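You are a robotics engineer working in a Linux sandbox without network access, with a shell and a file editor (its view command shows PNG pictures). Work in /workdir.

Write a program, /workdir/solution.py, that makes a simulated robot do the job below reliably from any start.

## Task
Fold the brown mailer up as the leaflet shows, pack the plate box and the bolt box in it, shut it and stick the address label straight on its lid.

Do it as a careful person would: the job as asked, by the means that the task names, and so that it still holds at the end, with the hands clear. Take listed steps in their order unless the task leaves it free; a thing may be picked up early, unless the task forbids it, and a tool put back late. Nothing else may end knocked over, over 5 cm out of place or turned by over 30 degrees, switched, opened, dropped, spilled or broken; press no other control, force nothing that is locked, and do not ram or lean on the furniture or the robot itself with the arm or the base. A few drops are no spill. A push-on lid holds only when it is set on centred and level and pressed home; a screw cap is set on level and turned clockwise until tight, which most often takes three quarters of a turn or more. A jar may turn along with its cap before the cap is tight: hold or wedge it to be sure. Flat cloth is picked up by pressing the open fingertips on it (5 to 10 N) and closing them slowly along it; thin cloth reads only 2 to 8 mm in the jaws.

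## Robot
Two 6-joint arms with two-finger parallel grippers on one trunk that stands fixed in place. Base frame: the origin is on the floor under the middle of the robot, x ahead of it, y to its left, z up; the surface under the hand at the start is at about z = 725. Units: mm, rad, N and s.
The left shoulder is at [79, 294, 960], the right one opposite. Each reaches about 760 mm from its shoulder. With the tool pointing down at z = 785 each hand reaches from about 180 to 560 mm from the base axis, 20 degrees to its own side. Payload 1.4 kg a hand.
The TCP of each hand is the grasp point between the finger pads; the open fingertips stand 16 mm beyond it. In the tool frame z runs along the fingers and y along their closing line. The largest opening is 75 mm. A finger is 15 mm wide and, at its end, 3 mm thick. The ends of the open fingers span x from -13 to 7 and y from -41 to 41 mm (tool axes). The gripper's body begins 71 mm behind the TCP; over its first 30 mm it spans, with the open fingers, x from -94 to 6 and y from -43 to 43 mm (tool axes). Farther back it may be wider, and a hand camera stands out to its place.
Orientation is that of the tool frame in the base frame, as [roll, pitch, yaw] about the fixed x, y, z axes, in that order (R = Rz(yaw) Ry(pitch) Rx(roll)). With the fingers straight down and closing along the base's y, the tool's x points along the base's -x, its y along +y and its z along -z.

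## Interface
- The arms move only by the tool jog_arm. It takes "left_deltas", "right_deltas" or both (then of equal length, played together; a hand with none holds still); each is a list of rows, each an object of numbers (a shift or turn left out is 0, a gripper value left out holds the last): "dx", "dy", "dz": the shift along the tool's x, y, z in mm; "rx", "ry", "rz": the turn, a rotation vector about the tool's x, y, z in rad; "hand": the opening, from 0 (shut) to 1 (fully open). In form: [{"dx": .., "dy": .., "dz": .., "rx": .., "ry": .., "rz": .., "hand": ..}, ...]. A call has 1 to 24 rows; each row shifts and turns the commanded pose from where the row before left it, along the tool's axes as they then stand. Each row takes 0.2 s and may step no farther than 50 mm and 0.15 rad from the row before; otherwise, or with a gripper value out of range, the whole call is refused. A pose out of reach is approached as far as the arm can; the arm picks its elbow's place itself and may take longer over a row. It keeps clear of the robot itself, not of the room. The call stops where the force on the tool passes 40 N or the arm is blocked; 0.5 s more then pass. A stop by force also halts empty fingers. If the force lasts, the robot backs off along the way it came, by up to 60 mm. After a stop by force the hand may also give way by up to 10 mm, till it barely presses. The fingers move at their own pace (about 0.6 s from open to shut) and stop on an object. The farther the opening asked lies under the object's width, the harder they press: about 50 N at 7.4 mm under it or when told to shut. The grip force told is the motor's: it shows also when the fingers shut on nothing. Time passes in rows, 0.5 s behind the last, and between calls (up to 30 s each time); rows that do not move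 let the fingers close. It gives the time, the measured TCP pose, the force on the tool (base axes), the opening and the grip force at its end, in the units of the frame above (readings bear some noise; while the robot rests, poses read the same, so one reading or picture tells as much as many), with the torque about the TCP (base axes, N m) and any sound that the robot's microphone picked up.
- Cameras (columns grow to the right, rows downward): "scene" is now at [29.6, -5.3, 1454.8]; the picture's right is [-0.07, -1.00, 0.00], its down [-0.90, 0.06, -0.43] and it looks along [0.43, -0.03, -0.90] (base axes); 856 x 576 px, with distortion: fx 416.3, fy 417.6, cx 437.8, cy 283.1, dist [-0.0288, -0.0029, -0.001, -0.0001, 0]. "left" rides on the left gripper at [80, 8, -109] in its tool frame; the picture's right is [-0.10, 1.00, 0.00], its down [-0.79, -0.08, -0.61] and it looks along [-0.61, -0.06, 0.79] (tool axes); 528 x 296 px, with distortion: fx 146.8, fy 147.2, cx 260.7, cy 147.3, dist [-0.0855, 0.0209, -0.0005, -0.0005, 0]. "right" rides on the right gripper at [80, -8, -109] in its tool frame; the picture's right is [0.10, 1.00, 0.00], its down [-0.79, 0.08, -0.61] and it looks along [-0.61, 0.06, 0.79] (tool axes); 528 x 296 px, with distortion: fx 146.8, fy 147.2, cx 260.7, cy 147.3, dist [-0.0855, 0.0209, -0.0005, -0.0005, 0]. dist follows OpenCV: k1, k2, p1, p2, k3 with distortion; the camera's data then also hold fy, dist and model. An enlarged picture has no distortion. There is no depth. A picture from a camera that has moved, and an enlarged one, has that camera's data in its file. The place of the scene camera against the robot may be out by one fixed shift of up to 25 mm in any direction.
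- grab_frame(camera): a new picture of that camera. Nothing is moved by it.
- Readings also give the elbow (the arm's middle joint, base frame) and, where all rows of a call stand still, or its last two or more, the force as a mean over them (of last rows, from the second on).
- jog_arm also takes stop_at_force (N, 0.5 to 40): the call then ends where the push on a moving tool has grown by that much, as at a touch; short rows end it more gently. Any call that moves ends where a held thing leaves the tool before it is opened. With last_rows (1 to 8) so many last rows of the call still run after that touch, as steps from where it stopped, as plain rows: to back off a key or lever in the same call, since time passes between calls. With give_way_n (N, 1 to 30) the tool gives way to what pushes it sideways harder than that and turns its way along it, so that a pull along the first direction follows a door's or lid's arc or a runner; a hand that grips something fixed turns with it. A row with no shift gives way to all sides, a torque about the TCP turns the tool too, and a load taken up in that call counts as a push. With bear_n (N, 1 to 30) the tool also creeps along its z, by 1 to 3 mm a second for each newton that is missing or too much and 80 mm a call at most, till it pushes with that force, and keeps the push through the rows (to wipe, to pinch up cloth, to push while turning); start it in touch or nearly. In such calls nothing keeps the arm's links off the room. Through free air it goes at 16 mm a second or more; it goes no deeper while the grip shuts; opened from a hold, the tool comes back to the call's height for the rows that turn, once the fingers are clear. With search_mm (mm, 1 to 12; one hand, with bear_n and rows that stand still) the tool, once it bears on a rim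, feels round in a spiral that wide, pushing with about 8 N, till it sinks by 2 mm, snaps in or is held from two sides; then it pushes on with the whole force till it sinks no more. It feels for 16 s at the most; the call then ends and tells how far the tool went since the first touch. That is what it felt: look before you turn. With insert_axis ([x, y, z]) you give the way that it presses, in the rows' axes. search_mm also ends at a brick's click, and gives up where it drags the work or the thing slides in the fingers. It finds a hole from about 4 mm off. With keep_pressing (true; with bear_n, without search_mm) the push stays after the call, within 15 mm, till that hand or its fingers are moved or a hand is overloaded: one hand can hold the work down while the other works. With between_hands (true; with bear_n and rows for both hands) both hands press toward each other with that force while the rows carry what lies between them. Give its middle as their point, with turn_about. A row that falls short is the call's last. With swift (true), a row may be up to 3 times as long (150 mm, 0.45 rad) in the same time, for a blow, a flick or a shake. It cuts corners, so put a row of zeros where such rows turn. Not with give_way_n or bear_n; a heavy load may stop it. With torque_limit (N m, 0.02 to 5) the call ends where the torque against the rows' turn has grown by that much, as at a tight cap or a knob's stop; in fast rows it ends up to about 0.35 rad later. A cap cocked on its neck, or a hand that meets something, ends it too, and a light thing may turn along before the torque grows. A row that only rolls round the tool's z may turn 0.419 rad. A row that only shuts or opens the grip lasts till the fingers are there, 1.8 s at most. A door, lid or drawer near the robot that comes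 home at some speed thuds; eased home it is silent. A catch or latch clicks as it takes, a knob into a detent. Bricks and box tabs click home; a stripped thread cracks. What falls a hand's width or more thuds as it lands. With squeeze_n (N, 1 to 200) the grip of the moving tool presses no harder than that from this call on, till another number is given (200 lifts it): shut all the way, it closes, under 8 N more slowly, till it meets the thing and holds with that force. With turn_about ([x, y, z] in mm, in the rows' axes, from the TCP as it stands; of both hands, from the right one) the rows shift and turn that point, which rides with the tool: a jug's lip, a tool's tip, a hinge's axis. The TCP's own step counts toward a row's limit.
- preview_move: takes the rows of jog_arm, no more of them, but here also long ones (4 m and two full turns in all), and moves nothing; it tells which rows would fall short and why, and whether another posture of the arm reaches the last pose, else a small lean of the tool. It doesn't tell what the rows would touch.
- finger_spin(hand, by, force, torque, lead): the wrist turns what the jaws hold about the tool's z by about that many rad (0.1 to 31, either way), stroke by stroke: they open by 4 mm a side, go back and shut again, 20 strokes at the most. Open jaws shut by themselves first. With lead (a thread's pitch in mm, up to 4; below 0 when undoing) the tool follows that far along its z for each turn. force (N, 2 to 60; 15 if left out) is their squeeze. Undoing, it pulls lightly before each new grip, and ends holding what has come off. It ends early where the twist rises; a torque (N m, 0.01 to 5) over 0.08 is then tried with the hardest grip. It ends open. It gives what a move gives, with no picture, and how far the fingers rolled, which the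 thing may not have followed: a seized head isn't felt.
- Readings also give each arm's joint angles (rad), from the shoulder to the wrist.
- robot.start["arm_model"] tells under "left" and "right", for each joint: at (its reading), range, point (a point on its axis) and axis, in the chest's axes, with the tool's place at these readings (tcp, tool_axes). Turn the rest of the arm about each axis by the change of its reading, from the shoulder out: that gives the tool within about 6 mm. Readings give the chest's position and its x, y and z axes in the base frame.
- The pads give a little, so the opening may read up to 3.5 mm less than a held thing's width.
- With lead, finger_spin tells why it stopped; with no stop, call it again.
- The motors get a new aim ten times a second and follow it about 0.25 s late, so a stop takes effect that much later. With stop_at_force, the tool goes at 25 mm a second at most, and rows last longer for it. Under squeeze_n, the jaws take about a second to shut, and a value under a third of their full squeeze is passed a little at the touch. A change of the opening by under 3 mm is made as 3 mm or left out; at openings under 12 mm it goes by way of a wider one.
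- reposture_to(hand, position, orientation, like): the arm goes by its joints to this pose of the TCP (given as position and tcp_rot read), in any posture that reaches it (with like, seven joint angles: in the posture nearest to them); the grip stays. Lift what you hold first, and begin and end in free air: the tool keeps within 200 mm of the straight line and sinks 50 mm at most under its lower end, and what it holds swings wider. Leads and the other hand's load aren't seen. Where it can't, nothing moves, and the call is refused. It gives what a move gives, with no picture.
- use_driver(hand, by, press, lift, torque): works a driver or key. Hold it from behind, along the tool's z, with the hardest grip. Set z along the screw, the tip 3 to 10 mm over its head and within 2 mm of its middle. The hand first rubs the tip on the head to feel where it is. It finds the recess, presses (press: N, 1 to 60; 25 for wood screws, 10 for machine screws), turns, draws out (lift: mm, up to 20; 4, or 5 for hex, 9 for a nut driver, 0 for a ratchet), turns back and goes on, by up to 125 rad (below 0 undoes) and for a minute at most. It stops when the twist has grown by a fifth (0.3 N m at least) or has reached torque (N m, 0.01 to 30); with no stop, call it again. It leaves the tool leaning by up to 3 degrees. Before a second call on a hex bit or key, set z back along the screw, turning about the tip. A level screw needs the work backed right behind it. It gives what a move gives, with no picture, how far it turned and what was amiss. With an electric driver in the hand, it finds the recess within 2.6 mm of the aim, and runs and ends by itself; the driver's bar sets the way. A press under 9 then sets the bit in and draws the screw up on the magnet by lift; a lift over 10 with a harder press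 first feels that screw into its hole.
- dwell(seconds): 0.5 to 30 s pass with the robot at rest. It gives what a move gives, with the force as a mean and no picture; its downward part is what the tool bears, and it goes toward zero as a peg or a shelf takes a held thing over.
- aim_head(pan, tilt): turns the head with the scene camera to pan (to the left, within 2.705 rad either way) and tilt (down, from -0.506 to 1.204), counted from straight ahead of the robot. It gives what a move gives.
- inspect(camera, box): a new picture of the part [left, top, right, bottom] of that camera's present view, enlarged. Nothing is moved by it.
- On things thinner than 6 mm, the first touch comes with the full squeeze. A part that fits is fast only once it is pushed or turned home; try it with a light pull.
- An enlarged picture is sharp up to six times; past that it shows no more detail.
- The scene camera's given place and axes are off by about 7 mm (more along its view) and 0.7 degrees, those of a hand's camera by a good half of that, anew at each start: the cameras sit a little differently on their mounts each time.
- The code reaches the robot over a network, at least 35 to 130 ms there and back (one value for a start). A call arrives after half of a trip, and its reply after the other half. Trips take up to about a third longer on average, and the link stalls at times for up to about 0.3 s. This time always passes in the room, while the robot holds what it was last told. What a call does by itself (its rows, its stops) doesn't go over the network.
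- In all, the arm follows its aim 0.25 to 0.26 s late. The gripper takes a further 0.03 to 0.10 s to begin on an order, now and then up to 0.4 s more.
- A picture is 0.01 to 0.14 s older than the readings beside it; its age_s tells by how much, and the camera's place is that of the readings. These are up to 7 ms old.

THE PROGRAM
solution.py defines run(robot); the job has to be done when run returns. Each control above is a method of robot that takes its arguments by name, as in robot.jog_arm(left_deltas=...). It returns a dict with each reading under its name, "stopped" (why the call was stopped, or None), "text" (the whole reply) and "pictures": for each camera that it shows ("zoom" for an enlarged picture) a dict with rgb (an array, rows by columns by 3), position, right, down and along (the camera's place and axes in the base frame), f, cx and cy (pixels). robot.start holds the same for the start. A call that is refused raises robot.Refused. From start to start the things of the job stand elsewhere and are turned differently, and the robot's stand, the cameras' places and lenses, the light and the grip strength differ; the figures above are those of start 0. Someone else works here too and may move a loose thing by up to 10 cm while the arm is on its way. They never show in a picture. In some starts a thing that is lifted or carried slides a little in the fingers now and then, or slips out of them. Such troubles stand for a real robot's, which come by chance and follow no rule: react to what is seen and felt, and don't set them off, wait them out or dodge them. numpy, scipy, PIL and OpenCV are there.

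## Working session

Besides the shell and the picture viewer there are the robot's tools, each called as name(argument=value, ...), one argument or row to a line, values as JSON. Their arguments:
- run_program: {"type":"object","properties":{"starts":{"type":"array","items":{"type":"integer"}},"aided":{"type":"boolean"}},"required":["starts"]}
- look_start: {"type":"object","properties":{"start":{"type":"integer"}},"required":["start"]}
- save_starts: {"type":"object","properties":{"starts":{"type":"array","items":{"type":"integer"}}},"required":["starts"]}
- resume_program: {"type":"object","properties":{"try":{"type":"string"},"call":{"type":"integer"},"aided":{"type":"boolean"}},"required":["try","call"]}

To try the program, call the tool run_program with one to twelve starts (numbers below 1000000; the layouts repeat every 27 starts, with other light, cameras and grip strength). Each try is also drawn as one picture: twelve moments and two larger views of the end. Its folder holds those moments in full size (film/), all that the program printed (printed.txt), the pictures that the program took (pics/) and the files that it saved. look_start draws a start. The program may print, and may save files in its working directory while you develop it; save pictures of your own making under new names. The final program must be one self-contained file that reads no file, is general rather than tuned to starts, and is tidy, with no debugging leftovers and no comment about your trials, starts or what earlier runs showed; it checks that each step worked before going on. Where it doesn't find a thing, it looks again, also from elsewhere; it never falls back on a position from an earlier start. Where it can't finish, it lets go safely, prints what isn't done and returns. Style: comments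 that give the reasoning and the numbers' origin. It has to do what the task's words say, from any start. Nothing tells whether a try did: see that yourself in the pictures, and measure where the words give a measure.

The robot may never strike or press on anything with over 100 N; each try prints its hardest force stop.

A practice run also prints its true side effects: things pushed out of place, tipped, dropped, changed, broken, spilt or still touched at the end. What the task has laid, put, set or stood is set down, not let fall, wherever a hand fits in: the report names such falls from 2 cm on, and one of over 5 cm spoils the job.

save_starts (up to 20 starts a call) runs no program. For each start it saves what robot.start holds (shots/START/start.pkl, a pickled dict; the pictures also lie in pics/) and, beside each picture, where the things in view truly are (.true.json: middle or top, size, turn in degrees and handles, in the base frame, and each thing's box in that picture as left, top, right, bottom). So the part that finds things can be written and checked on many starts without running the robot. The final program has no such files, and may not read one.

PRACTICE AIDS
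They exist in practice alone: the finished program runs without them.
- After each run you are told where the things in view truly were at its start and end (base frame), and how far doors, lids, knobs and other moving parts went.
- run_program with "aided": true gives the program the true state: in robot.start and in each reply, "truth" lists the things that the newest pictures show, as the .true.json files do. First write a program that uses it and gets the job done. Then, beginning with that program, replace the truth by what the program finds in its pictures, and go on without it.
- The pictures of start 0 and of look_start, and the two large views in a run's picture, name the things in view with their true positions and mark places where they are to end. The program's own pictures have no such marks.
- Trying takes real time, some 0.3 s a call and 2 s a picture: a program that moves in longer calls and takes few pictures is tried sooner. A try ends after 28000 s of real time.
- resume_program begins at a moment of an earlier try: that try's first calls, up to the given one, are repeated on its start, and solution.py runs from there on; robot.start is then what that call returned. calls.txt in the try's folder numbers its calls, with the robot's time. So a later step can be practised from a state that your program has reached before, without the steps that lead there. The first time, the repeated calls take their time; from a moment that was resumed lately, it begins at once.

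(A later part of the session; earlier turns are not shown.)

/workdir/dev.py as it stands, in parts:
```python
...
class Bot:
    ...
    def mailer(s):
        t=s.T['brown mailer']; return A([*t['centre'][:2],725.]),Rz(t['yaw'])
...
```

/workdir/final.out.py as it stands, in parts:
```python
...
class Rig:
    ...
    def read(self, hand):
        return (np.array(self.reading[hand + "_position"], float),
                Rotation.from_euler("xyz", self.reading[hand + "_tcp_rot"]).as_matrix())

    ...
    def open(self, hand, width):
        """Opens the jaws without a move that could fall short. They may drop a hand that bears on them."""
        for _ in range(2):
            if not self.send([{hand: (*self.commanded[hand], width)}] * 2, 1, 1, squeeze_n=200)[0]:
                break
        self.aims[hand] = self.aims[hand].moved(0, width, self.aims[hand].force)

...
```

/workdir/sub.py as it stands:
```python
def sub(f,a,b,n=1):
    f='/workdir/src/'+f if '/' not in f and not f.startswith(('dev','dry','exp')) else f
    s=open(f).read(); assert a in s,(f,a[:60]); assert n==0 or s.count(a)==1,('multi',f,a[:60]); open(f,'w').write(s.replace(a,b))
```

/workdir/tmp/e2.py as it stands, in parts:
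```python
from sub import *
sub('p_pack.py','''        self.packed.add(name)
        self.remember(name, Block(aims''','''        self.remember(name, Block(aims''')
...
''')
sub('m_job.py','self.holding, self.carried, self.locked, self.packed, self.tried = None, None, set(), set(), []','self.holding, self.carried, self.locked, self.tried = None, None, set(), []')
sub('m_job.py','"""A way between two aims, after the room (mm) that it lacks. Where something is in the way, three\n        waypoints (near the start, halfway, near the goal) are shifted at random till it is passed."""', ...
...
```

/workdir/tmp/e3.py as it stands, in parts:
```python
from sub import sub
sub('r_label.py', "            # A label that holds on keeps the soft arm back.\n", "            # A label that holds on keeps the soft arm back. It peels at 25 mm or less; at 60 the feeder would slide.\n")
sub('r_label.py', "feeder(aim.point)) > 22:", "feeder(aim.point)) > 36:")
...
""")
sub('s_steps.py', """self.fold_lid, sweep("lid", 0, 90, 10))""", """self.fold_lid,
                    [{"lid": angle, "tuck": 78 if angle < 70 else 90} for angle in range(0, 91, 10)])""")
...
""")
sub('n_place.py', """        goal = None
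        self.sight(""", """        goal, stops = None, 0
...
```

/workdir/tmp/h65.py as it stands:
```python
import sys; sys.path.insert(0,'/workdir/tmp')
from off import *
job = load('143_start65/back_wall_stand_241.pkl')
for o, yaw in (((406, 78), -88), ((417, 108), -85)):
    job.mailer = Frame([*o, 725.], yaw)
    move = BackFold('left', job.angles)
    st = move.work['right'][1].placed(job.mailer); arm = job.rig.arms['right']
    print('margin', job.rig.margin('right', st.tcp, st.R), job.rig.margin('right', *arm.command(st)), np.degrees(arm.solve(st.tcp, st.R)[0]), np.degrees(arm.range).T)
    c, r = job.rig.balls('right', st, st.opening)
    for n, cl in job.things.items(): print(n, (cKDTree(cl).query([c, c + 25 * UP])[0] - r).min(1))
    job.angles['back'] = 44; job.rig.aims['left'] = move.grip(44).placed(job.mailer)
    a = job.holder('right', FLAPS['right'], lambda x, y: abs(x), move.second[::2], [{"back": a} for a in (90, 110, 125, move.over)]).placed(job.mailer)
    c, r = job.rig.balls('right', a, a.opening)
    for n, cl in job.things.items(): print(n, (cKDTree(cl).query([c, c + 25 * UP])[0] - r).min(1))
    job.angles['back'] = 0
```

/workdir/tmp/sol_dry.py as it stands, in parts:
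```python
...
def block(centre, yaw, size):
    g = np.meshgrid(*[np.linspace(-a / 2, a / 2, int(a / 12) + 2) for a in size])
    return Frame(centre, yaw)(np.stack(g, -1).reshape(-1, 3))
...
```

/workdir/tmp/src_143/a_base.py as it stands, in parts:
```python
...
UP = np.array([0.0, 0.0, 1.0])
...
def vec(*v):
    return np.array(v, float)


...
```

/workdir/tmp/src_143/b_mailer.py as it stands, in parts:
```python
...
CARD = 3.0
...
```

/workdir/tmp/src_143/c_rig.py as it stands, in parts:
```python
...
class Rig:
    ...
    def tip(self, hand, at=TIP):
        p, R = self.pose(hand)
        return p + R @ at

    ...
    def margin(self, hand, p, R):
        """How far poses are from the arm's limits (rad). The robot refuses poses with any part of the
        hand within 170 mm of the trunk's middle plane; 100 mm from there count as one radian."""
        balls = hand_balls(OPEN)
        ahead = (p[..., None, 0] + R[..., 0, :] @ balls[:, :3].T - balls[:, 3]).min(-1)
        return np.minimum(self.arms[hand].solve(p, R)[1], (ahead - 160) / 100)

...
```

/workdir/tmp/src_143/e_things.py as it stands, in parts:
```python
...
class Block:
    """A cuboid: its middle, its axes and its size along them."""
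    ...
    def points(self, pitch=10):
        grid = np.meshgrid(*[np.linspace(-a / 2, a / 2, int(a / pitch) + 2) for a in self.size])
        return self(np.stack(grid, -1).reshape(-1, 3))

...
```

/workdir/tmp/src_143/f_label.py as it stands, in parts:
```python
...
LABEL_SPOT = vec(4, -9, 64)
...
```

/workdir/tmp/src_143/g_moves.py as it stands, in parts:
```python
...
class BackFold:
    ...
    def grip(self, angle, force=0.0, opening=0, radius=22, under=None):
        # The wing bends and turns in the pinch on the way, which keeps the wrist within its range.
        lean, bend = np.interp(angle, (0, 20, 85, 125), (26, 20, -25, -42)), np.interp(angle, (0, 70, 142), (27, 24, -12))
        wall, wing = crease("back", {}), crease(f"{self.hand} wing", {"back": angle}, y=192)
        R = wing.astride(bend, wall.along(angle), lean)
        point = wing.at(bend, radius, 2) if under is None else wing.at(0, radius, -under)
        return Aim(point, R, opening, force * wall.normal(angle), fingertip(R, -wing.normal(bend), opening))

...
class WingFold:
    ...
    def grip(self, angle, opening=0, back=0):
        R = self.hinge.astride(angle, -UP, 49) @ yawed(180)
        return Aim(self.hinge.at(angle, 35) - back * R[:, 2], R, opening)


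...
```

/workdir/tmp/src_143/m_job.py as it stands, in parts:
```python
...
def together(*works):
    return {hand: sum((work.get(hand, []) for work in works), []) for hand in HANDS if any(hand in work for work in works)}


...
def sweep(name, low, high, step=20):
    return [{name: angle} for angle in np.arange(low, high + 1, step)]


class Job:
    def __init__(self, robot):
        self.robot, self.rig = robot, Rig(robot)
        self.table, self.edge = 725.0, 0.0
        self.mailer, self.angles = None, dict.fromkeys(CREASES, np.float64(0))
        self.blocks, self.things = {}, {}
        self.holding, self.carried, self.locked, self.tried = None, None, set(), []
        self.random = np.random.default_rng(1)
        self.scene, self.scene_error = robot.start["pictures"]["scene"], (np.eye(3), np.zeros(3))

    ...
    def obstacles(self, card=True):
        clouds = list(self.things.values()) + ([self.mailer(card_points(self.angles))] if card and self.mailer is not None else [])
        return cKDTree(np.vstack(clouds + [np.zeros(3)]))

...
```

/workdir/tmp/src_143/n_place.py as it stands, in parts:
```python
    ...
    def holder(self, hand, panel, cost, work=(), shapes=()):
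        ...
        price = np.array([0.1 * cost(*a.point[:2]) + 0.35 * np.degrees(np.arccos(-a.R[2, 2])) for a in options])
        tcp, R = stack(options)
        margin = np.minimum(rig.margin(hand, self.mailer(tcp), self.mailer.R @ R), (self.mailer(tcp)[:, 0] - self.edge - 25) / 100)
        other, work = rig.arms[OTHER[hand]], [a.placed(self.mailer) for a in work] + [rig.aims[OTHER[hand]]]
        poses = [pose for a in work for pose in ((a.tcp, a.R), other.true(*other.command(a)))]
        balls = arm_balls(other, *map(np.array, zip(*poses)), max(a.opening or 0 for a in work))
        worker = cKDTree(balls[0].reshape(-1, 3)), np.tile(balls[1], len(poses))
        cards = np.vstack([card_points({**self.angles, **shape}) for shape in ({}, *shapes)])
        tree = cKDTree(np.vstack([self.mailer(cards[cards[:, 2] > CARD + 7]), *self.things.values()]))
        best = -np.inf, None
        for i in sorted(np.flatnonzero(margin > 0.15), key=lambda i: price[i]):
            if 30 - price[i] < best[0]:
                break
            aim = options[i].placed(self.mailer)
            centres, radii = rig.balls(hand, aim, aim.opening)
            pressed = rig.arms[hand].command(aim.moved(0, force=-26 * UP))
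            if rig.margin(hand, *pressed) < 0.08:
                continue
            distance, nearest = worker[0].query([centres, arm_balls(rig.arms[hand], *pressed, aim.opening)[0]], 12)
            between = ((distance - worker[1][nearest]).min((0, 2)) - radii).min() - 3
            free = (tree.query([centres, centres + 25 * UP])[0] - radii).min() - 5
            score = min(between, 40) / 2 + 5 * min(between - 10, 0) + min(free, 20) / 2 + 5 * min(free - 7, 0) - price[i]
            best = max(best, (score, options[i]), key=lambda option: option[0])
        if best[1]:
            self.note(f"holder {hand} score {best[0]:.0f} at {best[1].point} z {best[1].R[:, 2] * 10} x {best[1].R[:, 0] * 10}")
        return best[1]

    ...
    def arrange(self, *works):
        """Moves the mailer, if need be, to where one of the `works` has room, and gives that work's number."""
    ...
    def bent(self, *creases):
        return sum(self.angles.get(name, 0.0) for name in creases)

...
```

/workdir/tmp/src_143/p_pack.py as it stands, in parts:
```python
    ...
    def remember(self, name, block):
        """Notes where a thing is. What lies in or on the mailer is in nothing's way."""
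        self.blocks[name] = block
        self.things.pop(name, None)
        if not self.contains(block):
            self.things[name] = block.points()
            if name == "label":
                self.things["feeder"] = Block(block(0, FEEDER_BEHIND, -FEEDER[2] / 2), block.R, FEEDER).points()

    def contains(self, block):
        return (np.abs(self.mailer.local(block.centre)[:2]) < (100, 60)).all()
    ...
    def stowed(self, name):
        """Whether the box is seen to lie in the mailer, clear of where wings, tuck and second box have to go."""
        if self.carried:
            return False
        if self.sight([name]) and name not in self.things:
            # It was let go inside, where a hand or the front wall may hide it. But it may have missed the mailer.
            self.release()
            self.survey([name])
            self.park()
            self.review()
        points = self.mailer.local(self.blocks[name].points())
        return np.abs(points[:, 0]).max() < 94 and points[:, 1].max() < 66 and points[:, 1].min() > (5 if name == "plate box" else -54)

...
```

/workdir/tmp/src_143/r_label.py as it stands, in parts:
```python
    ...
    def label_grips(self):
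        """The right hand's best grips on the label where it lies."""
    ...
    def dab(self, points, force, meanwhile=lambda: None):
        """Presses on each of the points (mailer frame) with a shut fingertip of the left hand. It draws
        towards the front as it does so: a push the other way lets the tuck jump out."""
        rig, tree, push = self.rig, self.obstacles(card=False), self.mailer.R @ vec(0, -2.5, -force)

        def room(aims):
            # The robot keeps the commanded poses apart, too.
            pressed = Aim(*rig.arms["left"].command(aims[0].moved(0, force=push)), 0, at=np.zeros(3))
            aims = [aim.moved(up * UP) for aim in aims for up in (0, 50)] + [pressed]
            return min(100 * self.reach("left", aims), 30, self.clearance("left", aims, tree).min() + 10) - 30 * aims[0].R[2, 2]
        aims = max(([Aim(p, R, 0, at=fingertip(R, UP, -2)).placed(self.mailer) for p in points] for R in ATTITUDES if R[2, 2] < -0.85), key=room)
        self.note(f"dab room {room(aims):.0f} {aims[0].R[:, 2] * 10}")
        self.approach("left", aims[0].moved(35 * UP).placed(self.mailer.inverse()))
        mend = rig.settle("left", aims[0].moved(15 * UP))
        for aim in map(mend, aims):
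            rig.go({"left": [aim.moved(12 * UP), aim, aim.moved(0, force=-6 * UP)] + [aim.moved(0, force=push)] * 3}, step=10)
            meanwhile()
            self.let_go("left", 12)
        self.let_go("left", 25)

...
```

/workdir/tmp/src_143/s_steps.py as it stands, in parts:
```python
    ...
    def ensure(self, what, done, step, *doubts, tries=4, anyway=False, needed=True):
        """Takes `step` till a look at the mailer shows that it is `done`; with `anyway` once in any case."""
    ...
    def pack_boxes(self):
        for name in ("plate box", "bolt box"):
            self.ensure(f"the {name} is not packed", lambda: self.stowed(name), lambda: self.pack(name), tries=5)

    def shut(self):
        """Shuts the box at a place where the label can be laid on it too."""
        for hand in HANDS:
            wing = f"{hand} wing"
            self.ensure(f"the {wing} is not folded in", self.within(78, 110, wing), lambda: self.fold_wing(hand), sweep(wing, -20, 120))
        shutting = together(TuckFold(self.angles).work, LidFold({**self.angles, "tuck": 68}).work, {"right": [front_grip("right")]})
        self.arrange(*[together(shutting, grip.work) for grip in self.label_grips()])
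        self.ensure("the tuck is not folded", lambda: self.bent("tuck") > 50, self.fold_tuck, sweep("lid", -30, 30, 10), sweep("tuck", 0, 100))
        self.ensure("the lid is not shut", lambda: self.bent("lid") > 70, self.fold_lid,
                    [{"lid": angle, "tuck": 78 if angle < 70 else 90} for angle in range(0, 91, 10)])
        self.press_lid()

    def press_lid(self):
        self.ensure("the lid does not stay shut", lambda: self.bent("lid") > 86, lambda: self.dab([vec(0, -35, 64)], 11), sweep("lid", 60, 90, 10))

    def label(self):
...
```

```bash
cd /workdir; cat sub.py; cat > tmp/e1.py <<'E'
from sub import *
# holder: joint margin is a price, things count on their own
sub('n_place.py', """        tree = cKDTree(np.vstack([self.mailer(cards[cards[:, 2] > CARD + 7]), *self.things.values()]))
        best = -np.inf, None
        for i in sorted(np.flatnonzero(margin > 0.15), key=lambda i: price[i]):
""", """        tree, things = cKDTree(np.vstack([self.mailer(cards[cards[:, 2] > CARD + 7]), *self.things.values()])), self.obstacles(card=False)
        best = -np.inf, None
        for i in sorted(np.flatnonzero(margin > 0.08), key=lambda i: price[i]):
""")
sub('n_place.py', """            if rig.margin(hand, *pressed) < 0.08:
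                continue
""", """            # The arm goes near its limits only to keep off something else.
            tight = max(0.15 - margin[i], 1.5 * (0.08 - rig.margin(hand, *pressed)), 0)
            if tight > 0.07:
                continue
""")
sub('n_place.py', """            free = (tree.query([centres, centres + 25 * UP])[0] - radii).min() - 5
            score = min(between, 40) / 2 + 5 * min(between - 10, 0) + min(free, 20) / 2 + 5 * min(free - 7, 0) - price[i]
            best = max(best, (score, options[i]), key=lambda option: option[0])
""", """            # Card gives way to the hand, but the label would stick to it.
            free, clear = ((t.query([centres, centres + 25 * UP])[0] - radii).min() - 5 for t in (tree, things))
            score = min(between, 40) / 2 + min(free, 20) / 2 + 5 * (min(between - 10, 0) + min(free - 7, 0) + 2 * min(clear, 0))
            best = max(best, (score - price[i] - 1000 * tight, options[i]), key=lambda option: option[0])
""")
sub('p_pack.py', """            if name == "label":
                self.things["feeder"]""", """            if name == "label":
                # A touch pulls it off its feeder, so it counts as 5 mm larger all round.
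                self.things[name] = Block(block.centre, block.R, block.size + 10).points()
                self.things["feeder"]""")
sub('p_pack.py', "np.abs(points[:, 0]).max() < 94", "np.abs(points[:, 0]).max() < 90")
sub('s_steps.py', """        self.arrange(*[together(shutting, grip.work) for grip in self.label_grips()])
""", """        self.arrange(*[together(shutting, grip.work) for grip in self.label_grips()])
        if self.bent("lid") < 20:
            # The boxes slide about as the mailer is moved, and a wing would come down on one that lies at a wall.
            self.pack_boxes()
""")
sub('s_steps.py', """        self.ensure("the lid does not stay shut", lambda: self.bent("lid") > 86, lambda: self.dab([vec(0, -35, 64)], 11), sweep("lid", 60, 90, 10))
""", """        # The camera may take a lid that stands ajar for a shut one; a fingertip on it feels the difference.
        self.ensure("the lid does not stay shut", lambda: self.bent("lid") > 86 and self.ajar < 8,
                    lambda: self.dab([vec(0, -35, 64)], 11), sweep("lid", 60, 90, 10))
""")
sub('r_label.py', """            meanwhile()
""", """            self.ajar = rig.tip("left", aim.at)[2] - self.table - LABEL_SPOT[2]
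            meanwhile()
""")
sub('m_job.py', """        self.random = np.random.default_rng(1)
""", """        self.ajar = 0.0       # how far above its place the lid was last felt
        self.random = np.random.default_rng(1)
""")
E
PYTHONPATH=. python3 tmp/e1.py && python3 tmp/h65.py 2>&1 | grep -E "holder|label|Error|error"
```

```text
def sub(f,a,b,n=1):
    f='/workdir/src/'+f if '/' not in f and not f.startswith(('dev','dry','exp')) else f
    s=open(f).read(); assert a in s,(f,a[:60]); assert n==0 or s.count(a)==1,('multi',f,a[:60]); open(f,'w').write(s.replace(a,b))
label [33. 30.]
   holder right score -69 at [148. -19.   3.] z [-4.  0. -9.] x [-9.  0.  4.]
label [33. 30.]
label [15.  9.]
   holder right score -68 at [148. -19.   3.] z [-4.  0. -9.] x [-9.  0.  4.]
label [15.  9.]
```

```bash
cd /workdir; ls; wc -l src/*.py; cat build.sh; cat whole.py; cat wholep.py
```

```text
L
S
V
__pycache__
build.sh
core.py
dev.py
devlayer.py
dry.py
dryall.sh
drysum.py
exp.py
final.out.py
final.py
final_subs.py
last.sh
lay.py
maps.py
old
pics
prysum.py
runs
shots
solution.py
src
start0
sub.py
t1.py
t10.py
t11.py
t12.py
t13.py
t14.py
t15.py
t16.py
t17.py
t18.py
t19.py
t2.py
t20.py
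t21.py
t22.py
t23.py
t24.py
t25.py
t26.py
t3.py
t4.py
t5.py
t6.py
t7.py
t8.py
t9.py
tmp
vis.py
whole.py
wholep.py
wholex.py
why.py
   281 src/a_base.py
   108 src/b_mailer.py
   191 src/c_rig.py
   324 src/d_see.py
   136 src/e_things.py
    52 src/f_label.py
   249 src/g_moves.py
   262 src/m_job.py
   297 src/n_place.py
   294 src/o_fold.py
   234 src/p_pack.py
    58 src/q_shut.py
   137 src/r_label.py
   189 src/s_steps.py
    14 src/z_run.py
  2826 total
#!/bin/bash
# ./build.sh exp.py : core + dev layer + experiment -> solution.py
cd /workdir; cat src/[a-y]_*.py > core.py
if [ -n "$1" ]; then cat core.py devlayer.py $1 > solution.py; else cat core.py src/z_*.py > solution.py; fi
@guarded
def run(robot):
    job = begin(robot); TRACE[0] = 0; WATCH[:] = ['plate box', 'bolt box', 'address label']
    for step in (job.get_ready, job.fold_walls, lambda: job.fold_side('left'), lambda: job.fold_side('right'), job.pack_boxes, job.shut, job.label):
        job.persist(step)
    job.finish()
    job.snap('done')
_sight = Job.sight
def blind(job, names, camera='scene'):
    """Test of the hand camera's look into the mailer: the scene camera is told to miss what lies inside."""
    inside = [n for n in names if camera == 'scene' and 'box' in n and n in job.blocks and n not in job.things and not job.dry]
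    missing = _sight(job, [n for n in names if n not in inside], camera) + inside
    if camera != 'scene': log('   PEEP', names, 'missing' if missing else 'seen')
    return missing
Job.sight = blind
@guarded
def run(robot):
    job = begin(robot); TRACE[0] = 0; WATCH[:] = ['plate box', 'bolt box', 'address label']
    for step in (job.get_ready, job.fold_walls, lambda: job.fold_side('left'), lambda: job.fold_side('right'), job.pack_boxes, job.shut, job.label):
        job.persist(step)
    job.finish()
    job.snap('done')
```

```bash
cd /workdir; cat final.py; cat S; cat src/s_steps.py
```

```text
"""core + z_run without the development hooks -> final.out.py"""
import ast, glob, re, sys
text = open('src/_head.txt').read() + ''.join(open(f).read() for f in sorted(glob.glob('src/[a-z]_*.py')))
HOOKS = {'note', 'trace', 'shown', 'seen_block', 'begun'}
lines = text.split('\n'); drop = set()
for n in ast.walk(ast.parse(text)):
    if isinstance(n, ast.Expr) and isinstance(n.value, ast.Call) and isinstance(n.value.func, ast.Attribute) and n.value.func.attr in HOOKS:
        drop |= set(range(n.lineno - 1, n.end_lineno))
    if isinstance(n, ast.FunctionDef) and n.name in HOOKS:
        drop |= set(range(n.lineno - 2, n.end_lineno))
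for n in ast.walk(ast.parse(text)):
    if isinstance(n, ast.If) and not n.orelse and all(b.lineno - 1 in drop for b in n.body):
        drop |= set(range(n.lineno - 1, n.end_lineno))
text = '\n'.join(l for i, l in enumerate(lines) if i not in drop)
for a in ("        rig.clicks += self.dry\n", " * (not self.dry)", " and not self.dry", " or self.dry"):
    text = text.replace(a, '')
exec(open('final_subs.py').read())
assert 'dry' not in text
tree = ast.parse(text)
# unused names
for f in ast.walk(tree):
    if isinstance(f, ast.FunctionDef):
        st = {n.id for n in ast.walk(f) if isinstance(n, ast.Name) and isinstance(n.ctx, ast.Store)} | {a.arg for a in f.args.args} | {n.name for n in ast.walk(f) if isinstance(n, ast.ExceptHandler) and n.name}
        ld = {n.id for n in ast.walk(f) if isinstance(n, ast.Name) and isinstance(n.ctx, ast.Load)}
        if st - ld - {'_', 'self'}: print('unused in', f.name, st - ld - {'_', 'self'})
words = re.findall(r'\w+', text)
for n in ast.walk(tree):
    names = [n.name] if isinstance(n, (ast.FunctionDef, ast.ClassDef)) else [n.attr] if isinstance(n, ast.Attribute) and isinstance(n.ctx, ast.Store) else [n.id] if isinstance(n, ast.Name) and n.id.isupper() and isinstance(n.ctx, ast.Store) else []
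    for k in names:
        if words.count(k) < 2 and not k.startswith('__') and k != 'run': print('never used', k)
loads = {n.attr for n in ast.walk(tree) if isinstance(n, ast.Attribute) and isinstance(n.ctx, ast.Load)}
print('attributes never read', {n.attr for n in ast.walk(tree) if isinstance(n, ast.Attribute) and isinstance(n.ctx, ast.Store)} - loads)
print('methods never called', {m.name for c in tree.body if isinstance(c, ast.ClassDef) for m in c.body if isinstance(m, ast.FunctionDef) and not m.name.startswith('__')} - loads)
open('final.out.py', 'w').write(text)
L = text.split('\n'); print(len(L), 'lines;', sum(len(l) > 120 for l in L), 'over 120,', sum(len(l) > 140 for l in L), 'over 140; longest', max(map(len, L)))
#!/usr/bin/env python3
# ./S 107 : short summary of all runs with that number
import sys,glob,re
for d in sorted(glob.glob(f'/workdir/runs/{sys.argv[1]}_*'),key=lambda d:int(d.split('start')[-1])):
    try: L=open(d+'/log.txt').read().split('\n')
    except Exception: print(d,'no log'); continue
    out=[]; step=''
    for l in L:
        l=re.sub(r' +',' ',l.replace('. ',' ').replace('.]',']')).strip()
        if l.startswith('=='):
            step=' '.join(l.split()[1:6])
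            if 'RETRY' in l: out.append('R:'+l[3:-6])
        elif 'BLOCKED' in l: out.append(f'B@{step.split(" ")[0]}:'+l.split(': ',1)[-1][:60] if ': ' in l else l)
        elif l.startswith(('CRASH','END')): out.append(l[:150])
        elif l.startswith('SNAP') and ('done' in l or 'crash' in l): out.append(re.sub(r'[LR](be|fe|inner|outer|top)=(8[4-9]|9[0-6]) ','',l)[:260])
        elif re.search('thud|crack|fell',l): out.append(l[:80])
    print(d.split('/')[-1],'|',' ; '.join(out))

    # ------------------------------------------------------------ the steps and their checks

    def recover(self, reason):
        """Lets go of the mailer, backs the hands out along their fingers and upwards, and parks them."""
        print(f"Backing out at {self.rig.reading['time_s']:.0f} s: {reason}")
        rig, hands, self.holding = self.rig, sorted(HANDS, key=lambda hand: hand == self.holding), None
        empty = lambda hand: not self.carried or hand != self.carried.hand
        for _ in range(4):
            low = [hand for hand in hands if rig.tip(hand)[2] < self.table + 260 and np.linalg.norm(rig.tip(hand) - self.home(hand).point) > 40]
            for hand in low:
                with contextlib.suppress(Blocked):
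                    rig.go({hand: rig.here(hand)}, step=12)
                if empty(hand):
                    rig.open(hand, min(rig.opening(hand) + 14, OPEN))
            for hand in low:
                here = rig.here(hand)
                ways = [[here.moved(-back * here.R[:, 2]), here.moved(up * UP - back * here.R[:, 2])]
                        for back, up in ((35, 45), (35, 15), (10, 45), (0, 30))]
                way = max(ways, key=lambda way: min(self.reach(hand, way), 0.03))
                # A hand at the end of its reach is left to `park`, which takes it back by its joints.
                with contextlib.suppress(Blocked):
                    rig.go({hand: way if self.reach(hand, way) > -0.03 else here}, step=12)
                    # Card that has sprung open and wedged itself between the fingers is set down again.
                    if empty(hand) and rig.squeeze(hand) > 2.5:
                        rig.go({hand: [way[0], here] + [here.moved(0, OPEN)] * 3 + way}, step=12)
            try:
                for hand in hands:
                    self.travel(hand, self.home(hand))
                return
            except Blocked:
                self.note("BLOCKED recover")
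                hands.reverse()
        raise GiveUp("an arm is stuck")

    def review(self, *doubts, place=(6, 2)):
        """Measures the mailer anew, and searches for it if it is not where it was."""
        before, doubts = (self.mailer, self.angles), [shapes for shapes in doubts if locked_shape(self.locked).keys().isdisjoint(shapes[0])]
        options = [(self.look(*doubts, place=place), self.mailer, self.angles)]
        # Some 60 % or more of the outline are found where the mailer is, and 10 % by chance.
        for aside, enough in ((400, 0.6), (560, 0.35)):
            if max(option[0] for option in options) > enough:
                break
            self.release()
            self.park(aside)
            view, guesses = self.view("scene"), []
            for shape in [{}] + [shape for shapes in doubts[:1] for shape in shapes]:
                self.mailer, self.angles = before[0], {**before[1], **shape}
                guesses.append((*self.search(view), self.angles))
            for self.mailer, _, self.angles in sorted(guesses, key=lambda guess: -guess[1])[:2]:
                options.append((self.look(*doubts, place=(15, 4)), self.mailer, self.angles))
        matched, self.mailer, self.angles = max(options, key=lambda option: option[0])
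        if matched < 0.35:
            raise GiveUp("the mailer is not to be seen")

    def ensure(self, what, done, step, *doubts, tries=4, anyway=False, needed=True):
        """Takes `step` till a look at the mailer shows that it is `done`; with `anyway` once in any case."""
        for count in range(tries + 1):
            if (count == tries or not anyway) and done() or count == tries and not needed:
                return
            if count == tries:
                raise GiveUp(what)
            self.begun(what, count)
            try:
                step()
                anyway = False
                self.park()
            except Blocked as reason:
                self.note(f"BLOCKED {what}: {reason}")
                self.trace("blocked", "left")
                self.recover(reason)
            self.review(*doubts)

    def persist(self, step):
        """Takes up a step again if a move between its checked parts was stopped. What is done is not redone."""
        for _ in range(3):
            try:
                return step()
            except Blocked as reason:
                self.note(f"BLOCKED step: {reason}")
                trouble = str(reason)
                self.recover(reason)
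        raise GiveUp(trouble)

    def finish(self):
        """Leaves the hands clear."""
        try:
            if self.carried:
                self.put_back()
            self.release()
            self.park()
        except Blocked as reason:
            with contextlib.suppress(GiveUp):
                self.recover(reason)

    def begun(self, what, count):
        pass

    def get_ready(self):
        for _ in range(3):
            self.park()
            self.find_mailer()
            self.note_room()
            if self.calibrate():
                self.look()
                self.note_room()
                return
        raise GiveUp("the hands' cameras do not show the mailer")

    def note_room(self):
        view = self.view("scene")
        self.edge, self.things["leaflet"] = locate_edge(view, self.table), locate_leaflet(view, self.table)
        self.survey(list(SIZES))
        self.park()

    def within(self, low, high, crease):
        return lambda: low <= self.bent(crease) <= high

    def fold_walls(self):
        # The inner side walls can be pried only while nothing else stands in the hand's way.
        for hand in HANDS:
            inner = f"{hand} inner"
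            pries = [Pry(hand, crease(inner, {}), 61, way * AWAY, lean) for lean in (22, 40) for way in (1, -1)]
            self.ensure(f"the {hand} side does not come off the table", lambda: self.raised(inner), lambda: self.start_flap(inner, pries, 0), tries=6)
        # Once an ear is folded in, it keeps its wall from being overfolded; so a poor fold is mended now.
        for least, tries in ((66, 6), (74, 2)):
            self.ensure("the front wall does not stand", self.within(least, 110, "front"), self.fold_front, sweep("front", 0, 80, 10), tries=tries, needed=tries > 2)
        self.ensure("the back wall does not stand", self.within(66, 110, "back"), self.fold_back, sweep("back", 0, 80, 10),
                    *[sweep(f"{hand} wing", -20, 40) for hand in HANDS], *[sweep(f"{hand} back ear", -40, 20) for hand in HANDS], tries=6)

    def fold_side(self, hand):
        move, wing = SideRoll(hand), f"{hand} wing"
        # A wall that leans out is seen edge-on, and looks like one that leans in; but none springs back to over 85.
        walls = {wall: sweep(wall, 55, 85, 10) for wall in ("back", "front")}

        def attempt():
            ears = together(move.ear, self.handle() or move.stand)
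            if min(self.bent(f"{hand} {wall} ear") for wall in ("back", "front")) < 72:
                self.arrange(together(ears, move.work) if self.best_place(together(ears, move.work))[1] > 5 else ears)
            for wall, shapes in walls.items():
                ear = f"{hand} {wall} ear"
                self.ensure(f"the {ear} is not folded in", self.within(72, 115, ear), lambda: self.fold_ear(hand, wall),
                            sweep(ear, -40, 120), shapes, sweep(wing, -20, 60))
            self.ensure(f"the {wing} is in the way", self.within(-40, 18, wing), lambda: self.flatten_wing(hand), sweep(wing, -20, 60), walls["back"],
                        tries=3, needed=False)
            if not self.locked:
                # Pushing ears and wing makes the walls sink, till the first side holds them.
                for wall, shapes in walls.items():
                    self.ensure(f"the {wall} wall has sunk", self.within(73, 115, wall), lambda: self.right_wall(hand, wall), shapes, sweep(wing, -20, 60),
                                tries=2, anyway=self.bent(wall) < 78, needed=False)
                self.release()
            self.begun(f"{hand} side roll", 0)
            self.close_side(hand)
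        self.ensure(f"the {hand} side wall is not locked", lambda: hand in self.locked, attempt,
                    [move.shape(up, over) for up in (0, 25, 50, 70) for over in (25, 50, 80, 110, 140)], *walls.values(), tries=5)

    def pack_boxes(self):
        for name in ("plate box", "bolt box"):
            self.ensure(f"the {name} is not packed", lambda: self.stowed(name), lambda: self.pack(name), tries=5)

    def shut(self):
        """Shuts the box at a place where the label can be laid on it too."""
        for hand in HANDS:
            wing = f"{hand} wing"
            self.ensure(f"the {wing} is not folded in", self.within(78, 110, wing), lambda: self.fold_wing(hand), sweep(wing, -20, 120))
        shutting = together(TuckFold(self.angles).work, LidFold({**self.angles, "tuck": 68}).work, {"right": [front_grip("right")]})
        self.arrange(*[together(shutting, grip.work) for grip in self.label_grips()])
        if self.bent("lid") < 20:
            # The boxes slide about as the mailer is moved, and a wing would come down on one that lies at a wall.
            self.pack_boxes()
        self.ensure("the tuck is not folded", lambda: self.bent("tuck") > 50, self.fold_tuck, sweep("lid", -30, 30, 10), sweep("tuck", 0, 100))
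        self.ensure("the lid is not shut", lambda: self.bent("lid") > 70, self.fold_lid,
                    [{"lid": angle, "tuck": 78 if angle < 70 else 90} for angle in range(0, 91, 10)])
        self.press_lid()

    def press_lid(self):
        # The camera may take a lid that stands ajar for a shut one; a fingertip on it feels the difference.
        self.ensure("the lid does not stay shut", lambda: self.bent("lid") > 86 and self.ajar < 8,
                    lambda: self.dab([vec(0, -35, 64)], 11), sweep("lid", 60, 90, 10))

    def label(self):
        self.ensure("the label is not on the lid", self.labelled, self.stick_label, tries=5)
        label = self.blocks["label"]
        spots = [self.mailer.local(label(x, y, 0)) for y in (25, 0, -25) for x in (-30, 0, 30)]
        self.ensure("the label is not pressed on", self.labelled, lambda: self.dab(spots, 11), sweep("lid", 70, 90, 10), anyway=True)
        self.press_lid()
        # Straight, to a careful eye, is within 5 degrees.
        if abs(wrap(self.blocks["label"].yaw - self.mailer.yaw)) > 5:
            raise GiveUp("the label does not lie straight")
```

```bash
cd /workdir; python3 final.py; cp final.out.py solution.py; python3 -c "import ast;ast.parse(open('solution.py').read())"; diff <(cat tmp/final_140.py) solution.py | head -300; cat dryall.sh
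```

```text
attributes never read set()
methods never called set()
2753 lines; 107 over 120, 26 over 140; longest 166
1387c1387,1388
<         self.holding, self.carried, self.locked, self.packed, self.tried = None, None, set(), set(), []
---
>         self.holding, self.carried, self.locked, self.tried = None, None, set(), []
>         self.ajar = 0.0       # how far above its place the lid was last felt
1438a1440
>         # Where it has stayed, over 60 % of its outline are found.
1443c1445
<             if moved or here < 0.3:
---
>             if moved or here < 0.5:
1556,1563c1558,1561
<     def travel(self, hand, goal):
<         """Takes a hand that is clear of everything to `goal`. Where something is in the way, three
<         waypoints (near the start, halfway, near the goal) are shifted at random till it is passed."""
<         rig, random = self.rig, np.random.default_rng(0)
<         if np.linalg.norm(goal.point - rig.aims[hand].point) < 1 and np.allclose(goal.R, rig.aims[hand].R):
<             return
<         tree = self.obstacles()
<         start = Aim(rig.aims[hand].point, rig.aims[hand].R, goal.opening, at=rig.aims[hand].at)
---
>     def passage(self, hand, start, goal):
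>         """How much room (mm) the best way between two aims lacks, and that way. Where something stands in it,
>         three waypoints (near the start, halfway, near the goal) are shifted at random till it is passed."""
>         rig, random, tree = self.rig, np.random.default_rng(0), self.obstacles()
1582c1580,1594
<         rig.go({hand: best[3]}, step=45, swing=0.145)
---
>         return best[1], best[3]
> 
>     def travel(self, hand, goal):
>         """Takes a hand that is clear of everything to `goal`."""
>         rig = self.rig
>         if np.linalg.norm(goal.point - rig.aims[hand].point) < 1 and np.allclose(goal.R, rig.aims[hand].R):
>             return
>         start = Aim(rig.aims[hand].point, rig.aims[hand].R, goal.opening, at=rig.aims[hand].at)
>         lack, path = self.passage(hand, start, goal)
>         if lack > 5:
>             # What stands tall, like the open lid, is most easily passed by way of the parking place.
>             home = self.home(hand).moved(0, goal.opening)
>             lacks, (out, back) = zip(self.passage(hand, start, home), self.passage(hand, home, goal))
>             path = out + back if max(lacks) < lack else path
>         rig.go({hand: path}, step=45, swing=0.145)
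1610c1622
<         tree = cKDTree(np.vstack([self.mailer(cards[cards[:, 2] > CARD + 7]), *self.things.values()]))
---
>         tree, things = cKDTree(np.vstack([self.mailer(cards[cards[:, 2] > CARD + 7]), *self.things.values()])), self.obstacles(card=False)
1612c1624
<         for i in sorted(np.flatnonzero(margin > 0.15), key=lambda i: price[i]):
---
>         for i in sorted(np.flatnonzero(margin > 0.08), key=lambda i: price[i]):
1618c1630,1632
<             if rig.margin(hand, *pressed) < 0.08:
---
>             # The arm goes near its limits only to keep off something else.
>             tight = max(0.15 - margin[i], 1.5 * (0.08 - rig.margin(hand, *pressed)), 0)
>             if tight > 0.07:
1622,1624c1636,1639
<             free = (tree.query([centres, centres + 25 * UP])[0] - radii).min() - 5
<             score = min(between, 40) / 2 + 5 * min(between - 10, 0) + min(free, 20) / 2 + 5 * min(free - 7, 0) - price[i]
<             best = max(best, (score, options[i]), key=lambda option: option[0])
---
>             # Card gives way to the hand, but the label would stick to it.
>             free, clear = ((t.query([centres, centres + 25 * UP])[0] - radii).min() - 5 for t in (tree, things))
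>             score = min(between, 40) / 2 + min(free, 20) / 2 + 5 * (min(between - 10, 0) + min(free - 7, 0) + 2 * min(clear, 0))
>             best = max(best, (score - price[i] - 1000 * tight, options[i]), key=lambda option: option[0])
2165a2181,2182
>                 # A touch pulls it off its feeder, so it counts as 5 mm larger all round.
>                 self.things[name] = Block(block.centre, block.R, block.size + 10).points()
2343c2360
<         self.packed.add(name)
---
>         self.remember(name, Block(aims[-1].point, aims[-1].R @ held.R, held.size))
2358d2374
<             self.packed.add(name)
2365,2368c2381,2389
<         """Whether the box lies in the mailer, clear of where wings, tuck and second box have to go."""
<         if self.carried or self.sight([name]):
<             # The walls may hide it; then it counts that it was let go inside.
<             return name in self.packed and not self.carried
---
>         """Whether the box is seen to lie in the mailer, clear of where wings, tuck and second box have to go."""
>         if self.carried:
>             return False
>         if self.sight([name]) and name not in self.things:
>             # It was let go inside, where a hand or the front wall may hide it. But it may have missed the mailer.
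>             self.release()
>             self.survey([name])
>             self.park()
>             self.review()
2370c2391
<         return np.abs(points[:, 0]).max() < 94 and points[:, 1].max() < 66 and points[:, 1].min() > (5 if name == "plate box" else -54)
---
>         return np.abs(points[:, 0]).max() < 90 and points[:, 1].max() < 66 and points[:, 1].min() > (5 if name == "plate box" else -54)
2473a2495
>             self.ajar = rig.tip("left", aim.at)[2] - self.table - LABEL_SPOT[2]
2694a2717,2719
>         if self.bent("lid") < 20:
>             # The boxes slide about as the mailer is moved, and a wing would come down on one that lies at a wall.
>             self.pack_boxes()
2701c2726,2728
<         self.ensure("the lid does not stay shut", lambda: self.bent("lid") > 86, lambda: self.dab([vec(0, -35, 64)], 11), sweep("lid", 60, 90, 10))
---
>         # The camera may take a lid that stands ajar for a shut one; a fingertip on it feels the difference.
>         self.ensure("the lid does not stay shut", lambda: self.bent("lid") > 86 and self.ajar < 8,
>                     lambda: self.dab([vec(0, -35, 64)], 11), sweep("lid", 60, 90, 10))
#!/bin/bash
cd /workdir; cp solution.py tmp/sol_dry.py; mkdir -p tmp/dryout; rm -f tmp/dryout/*
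export SOL=/workdir/tmp/sol_dry.py OMP_NUM_THREADS=1 OPENBLAS_NUM_THREADS=1
printf "%s\n" ${STARTS:-$(seq 0 26)} | xargs -P ${P:-2} -I{} sh -c "nice python3 dry.py {} '==|WARN|arrange|slide|route|grip|pusher cost|attempt [0-9]{3}|NEAR.*(box|feeder|leaflet)|holder' > tmp/dryout/{}.txt 2>&1"
echo done > tmp/dryout/done
```

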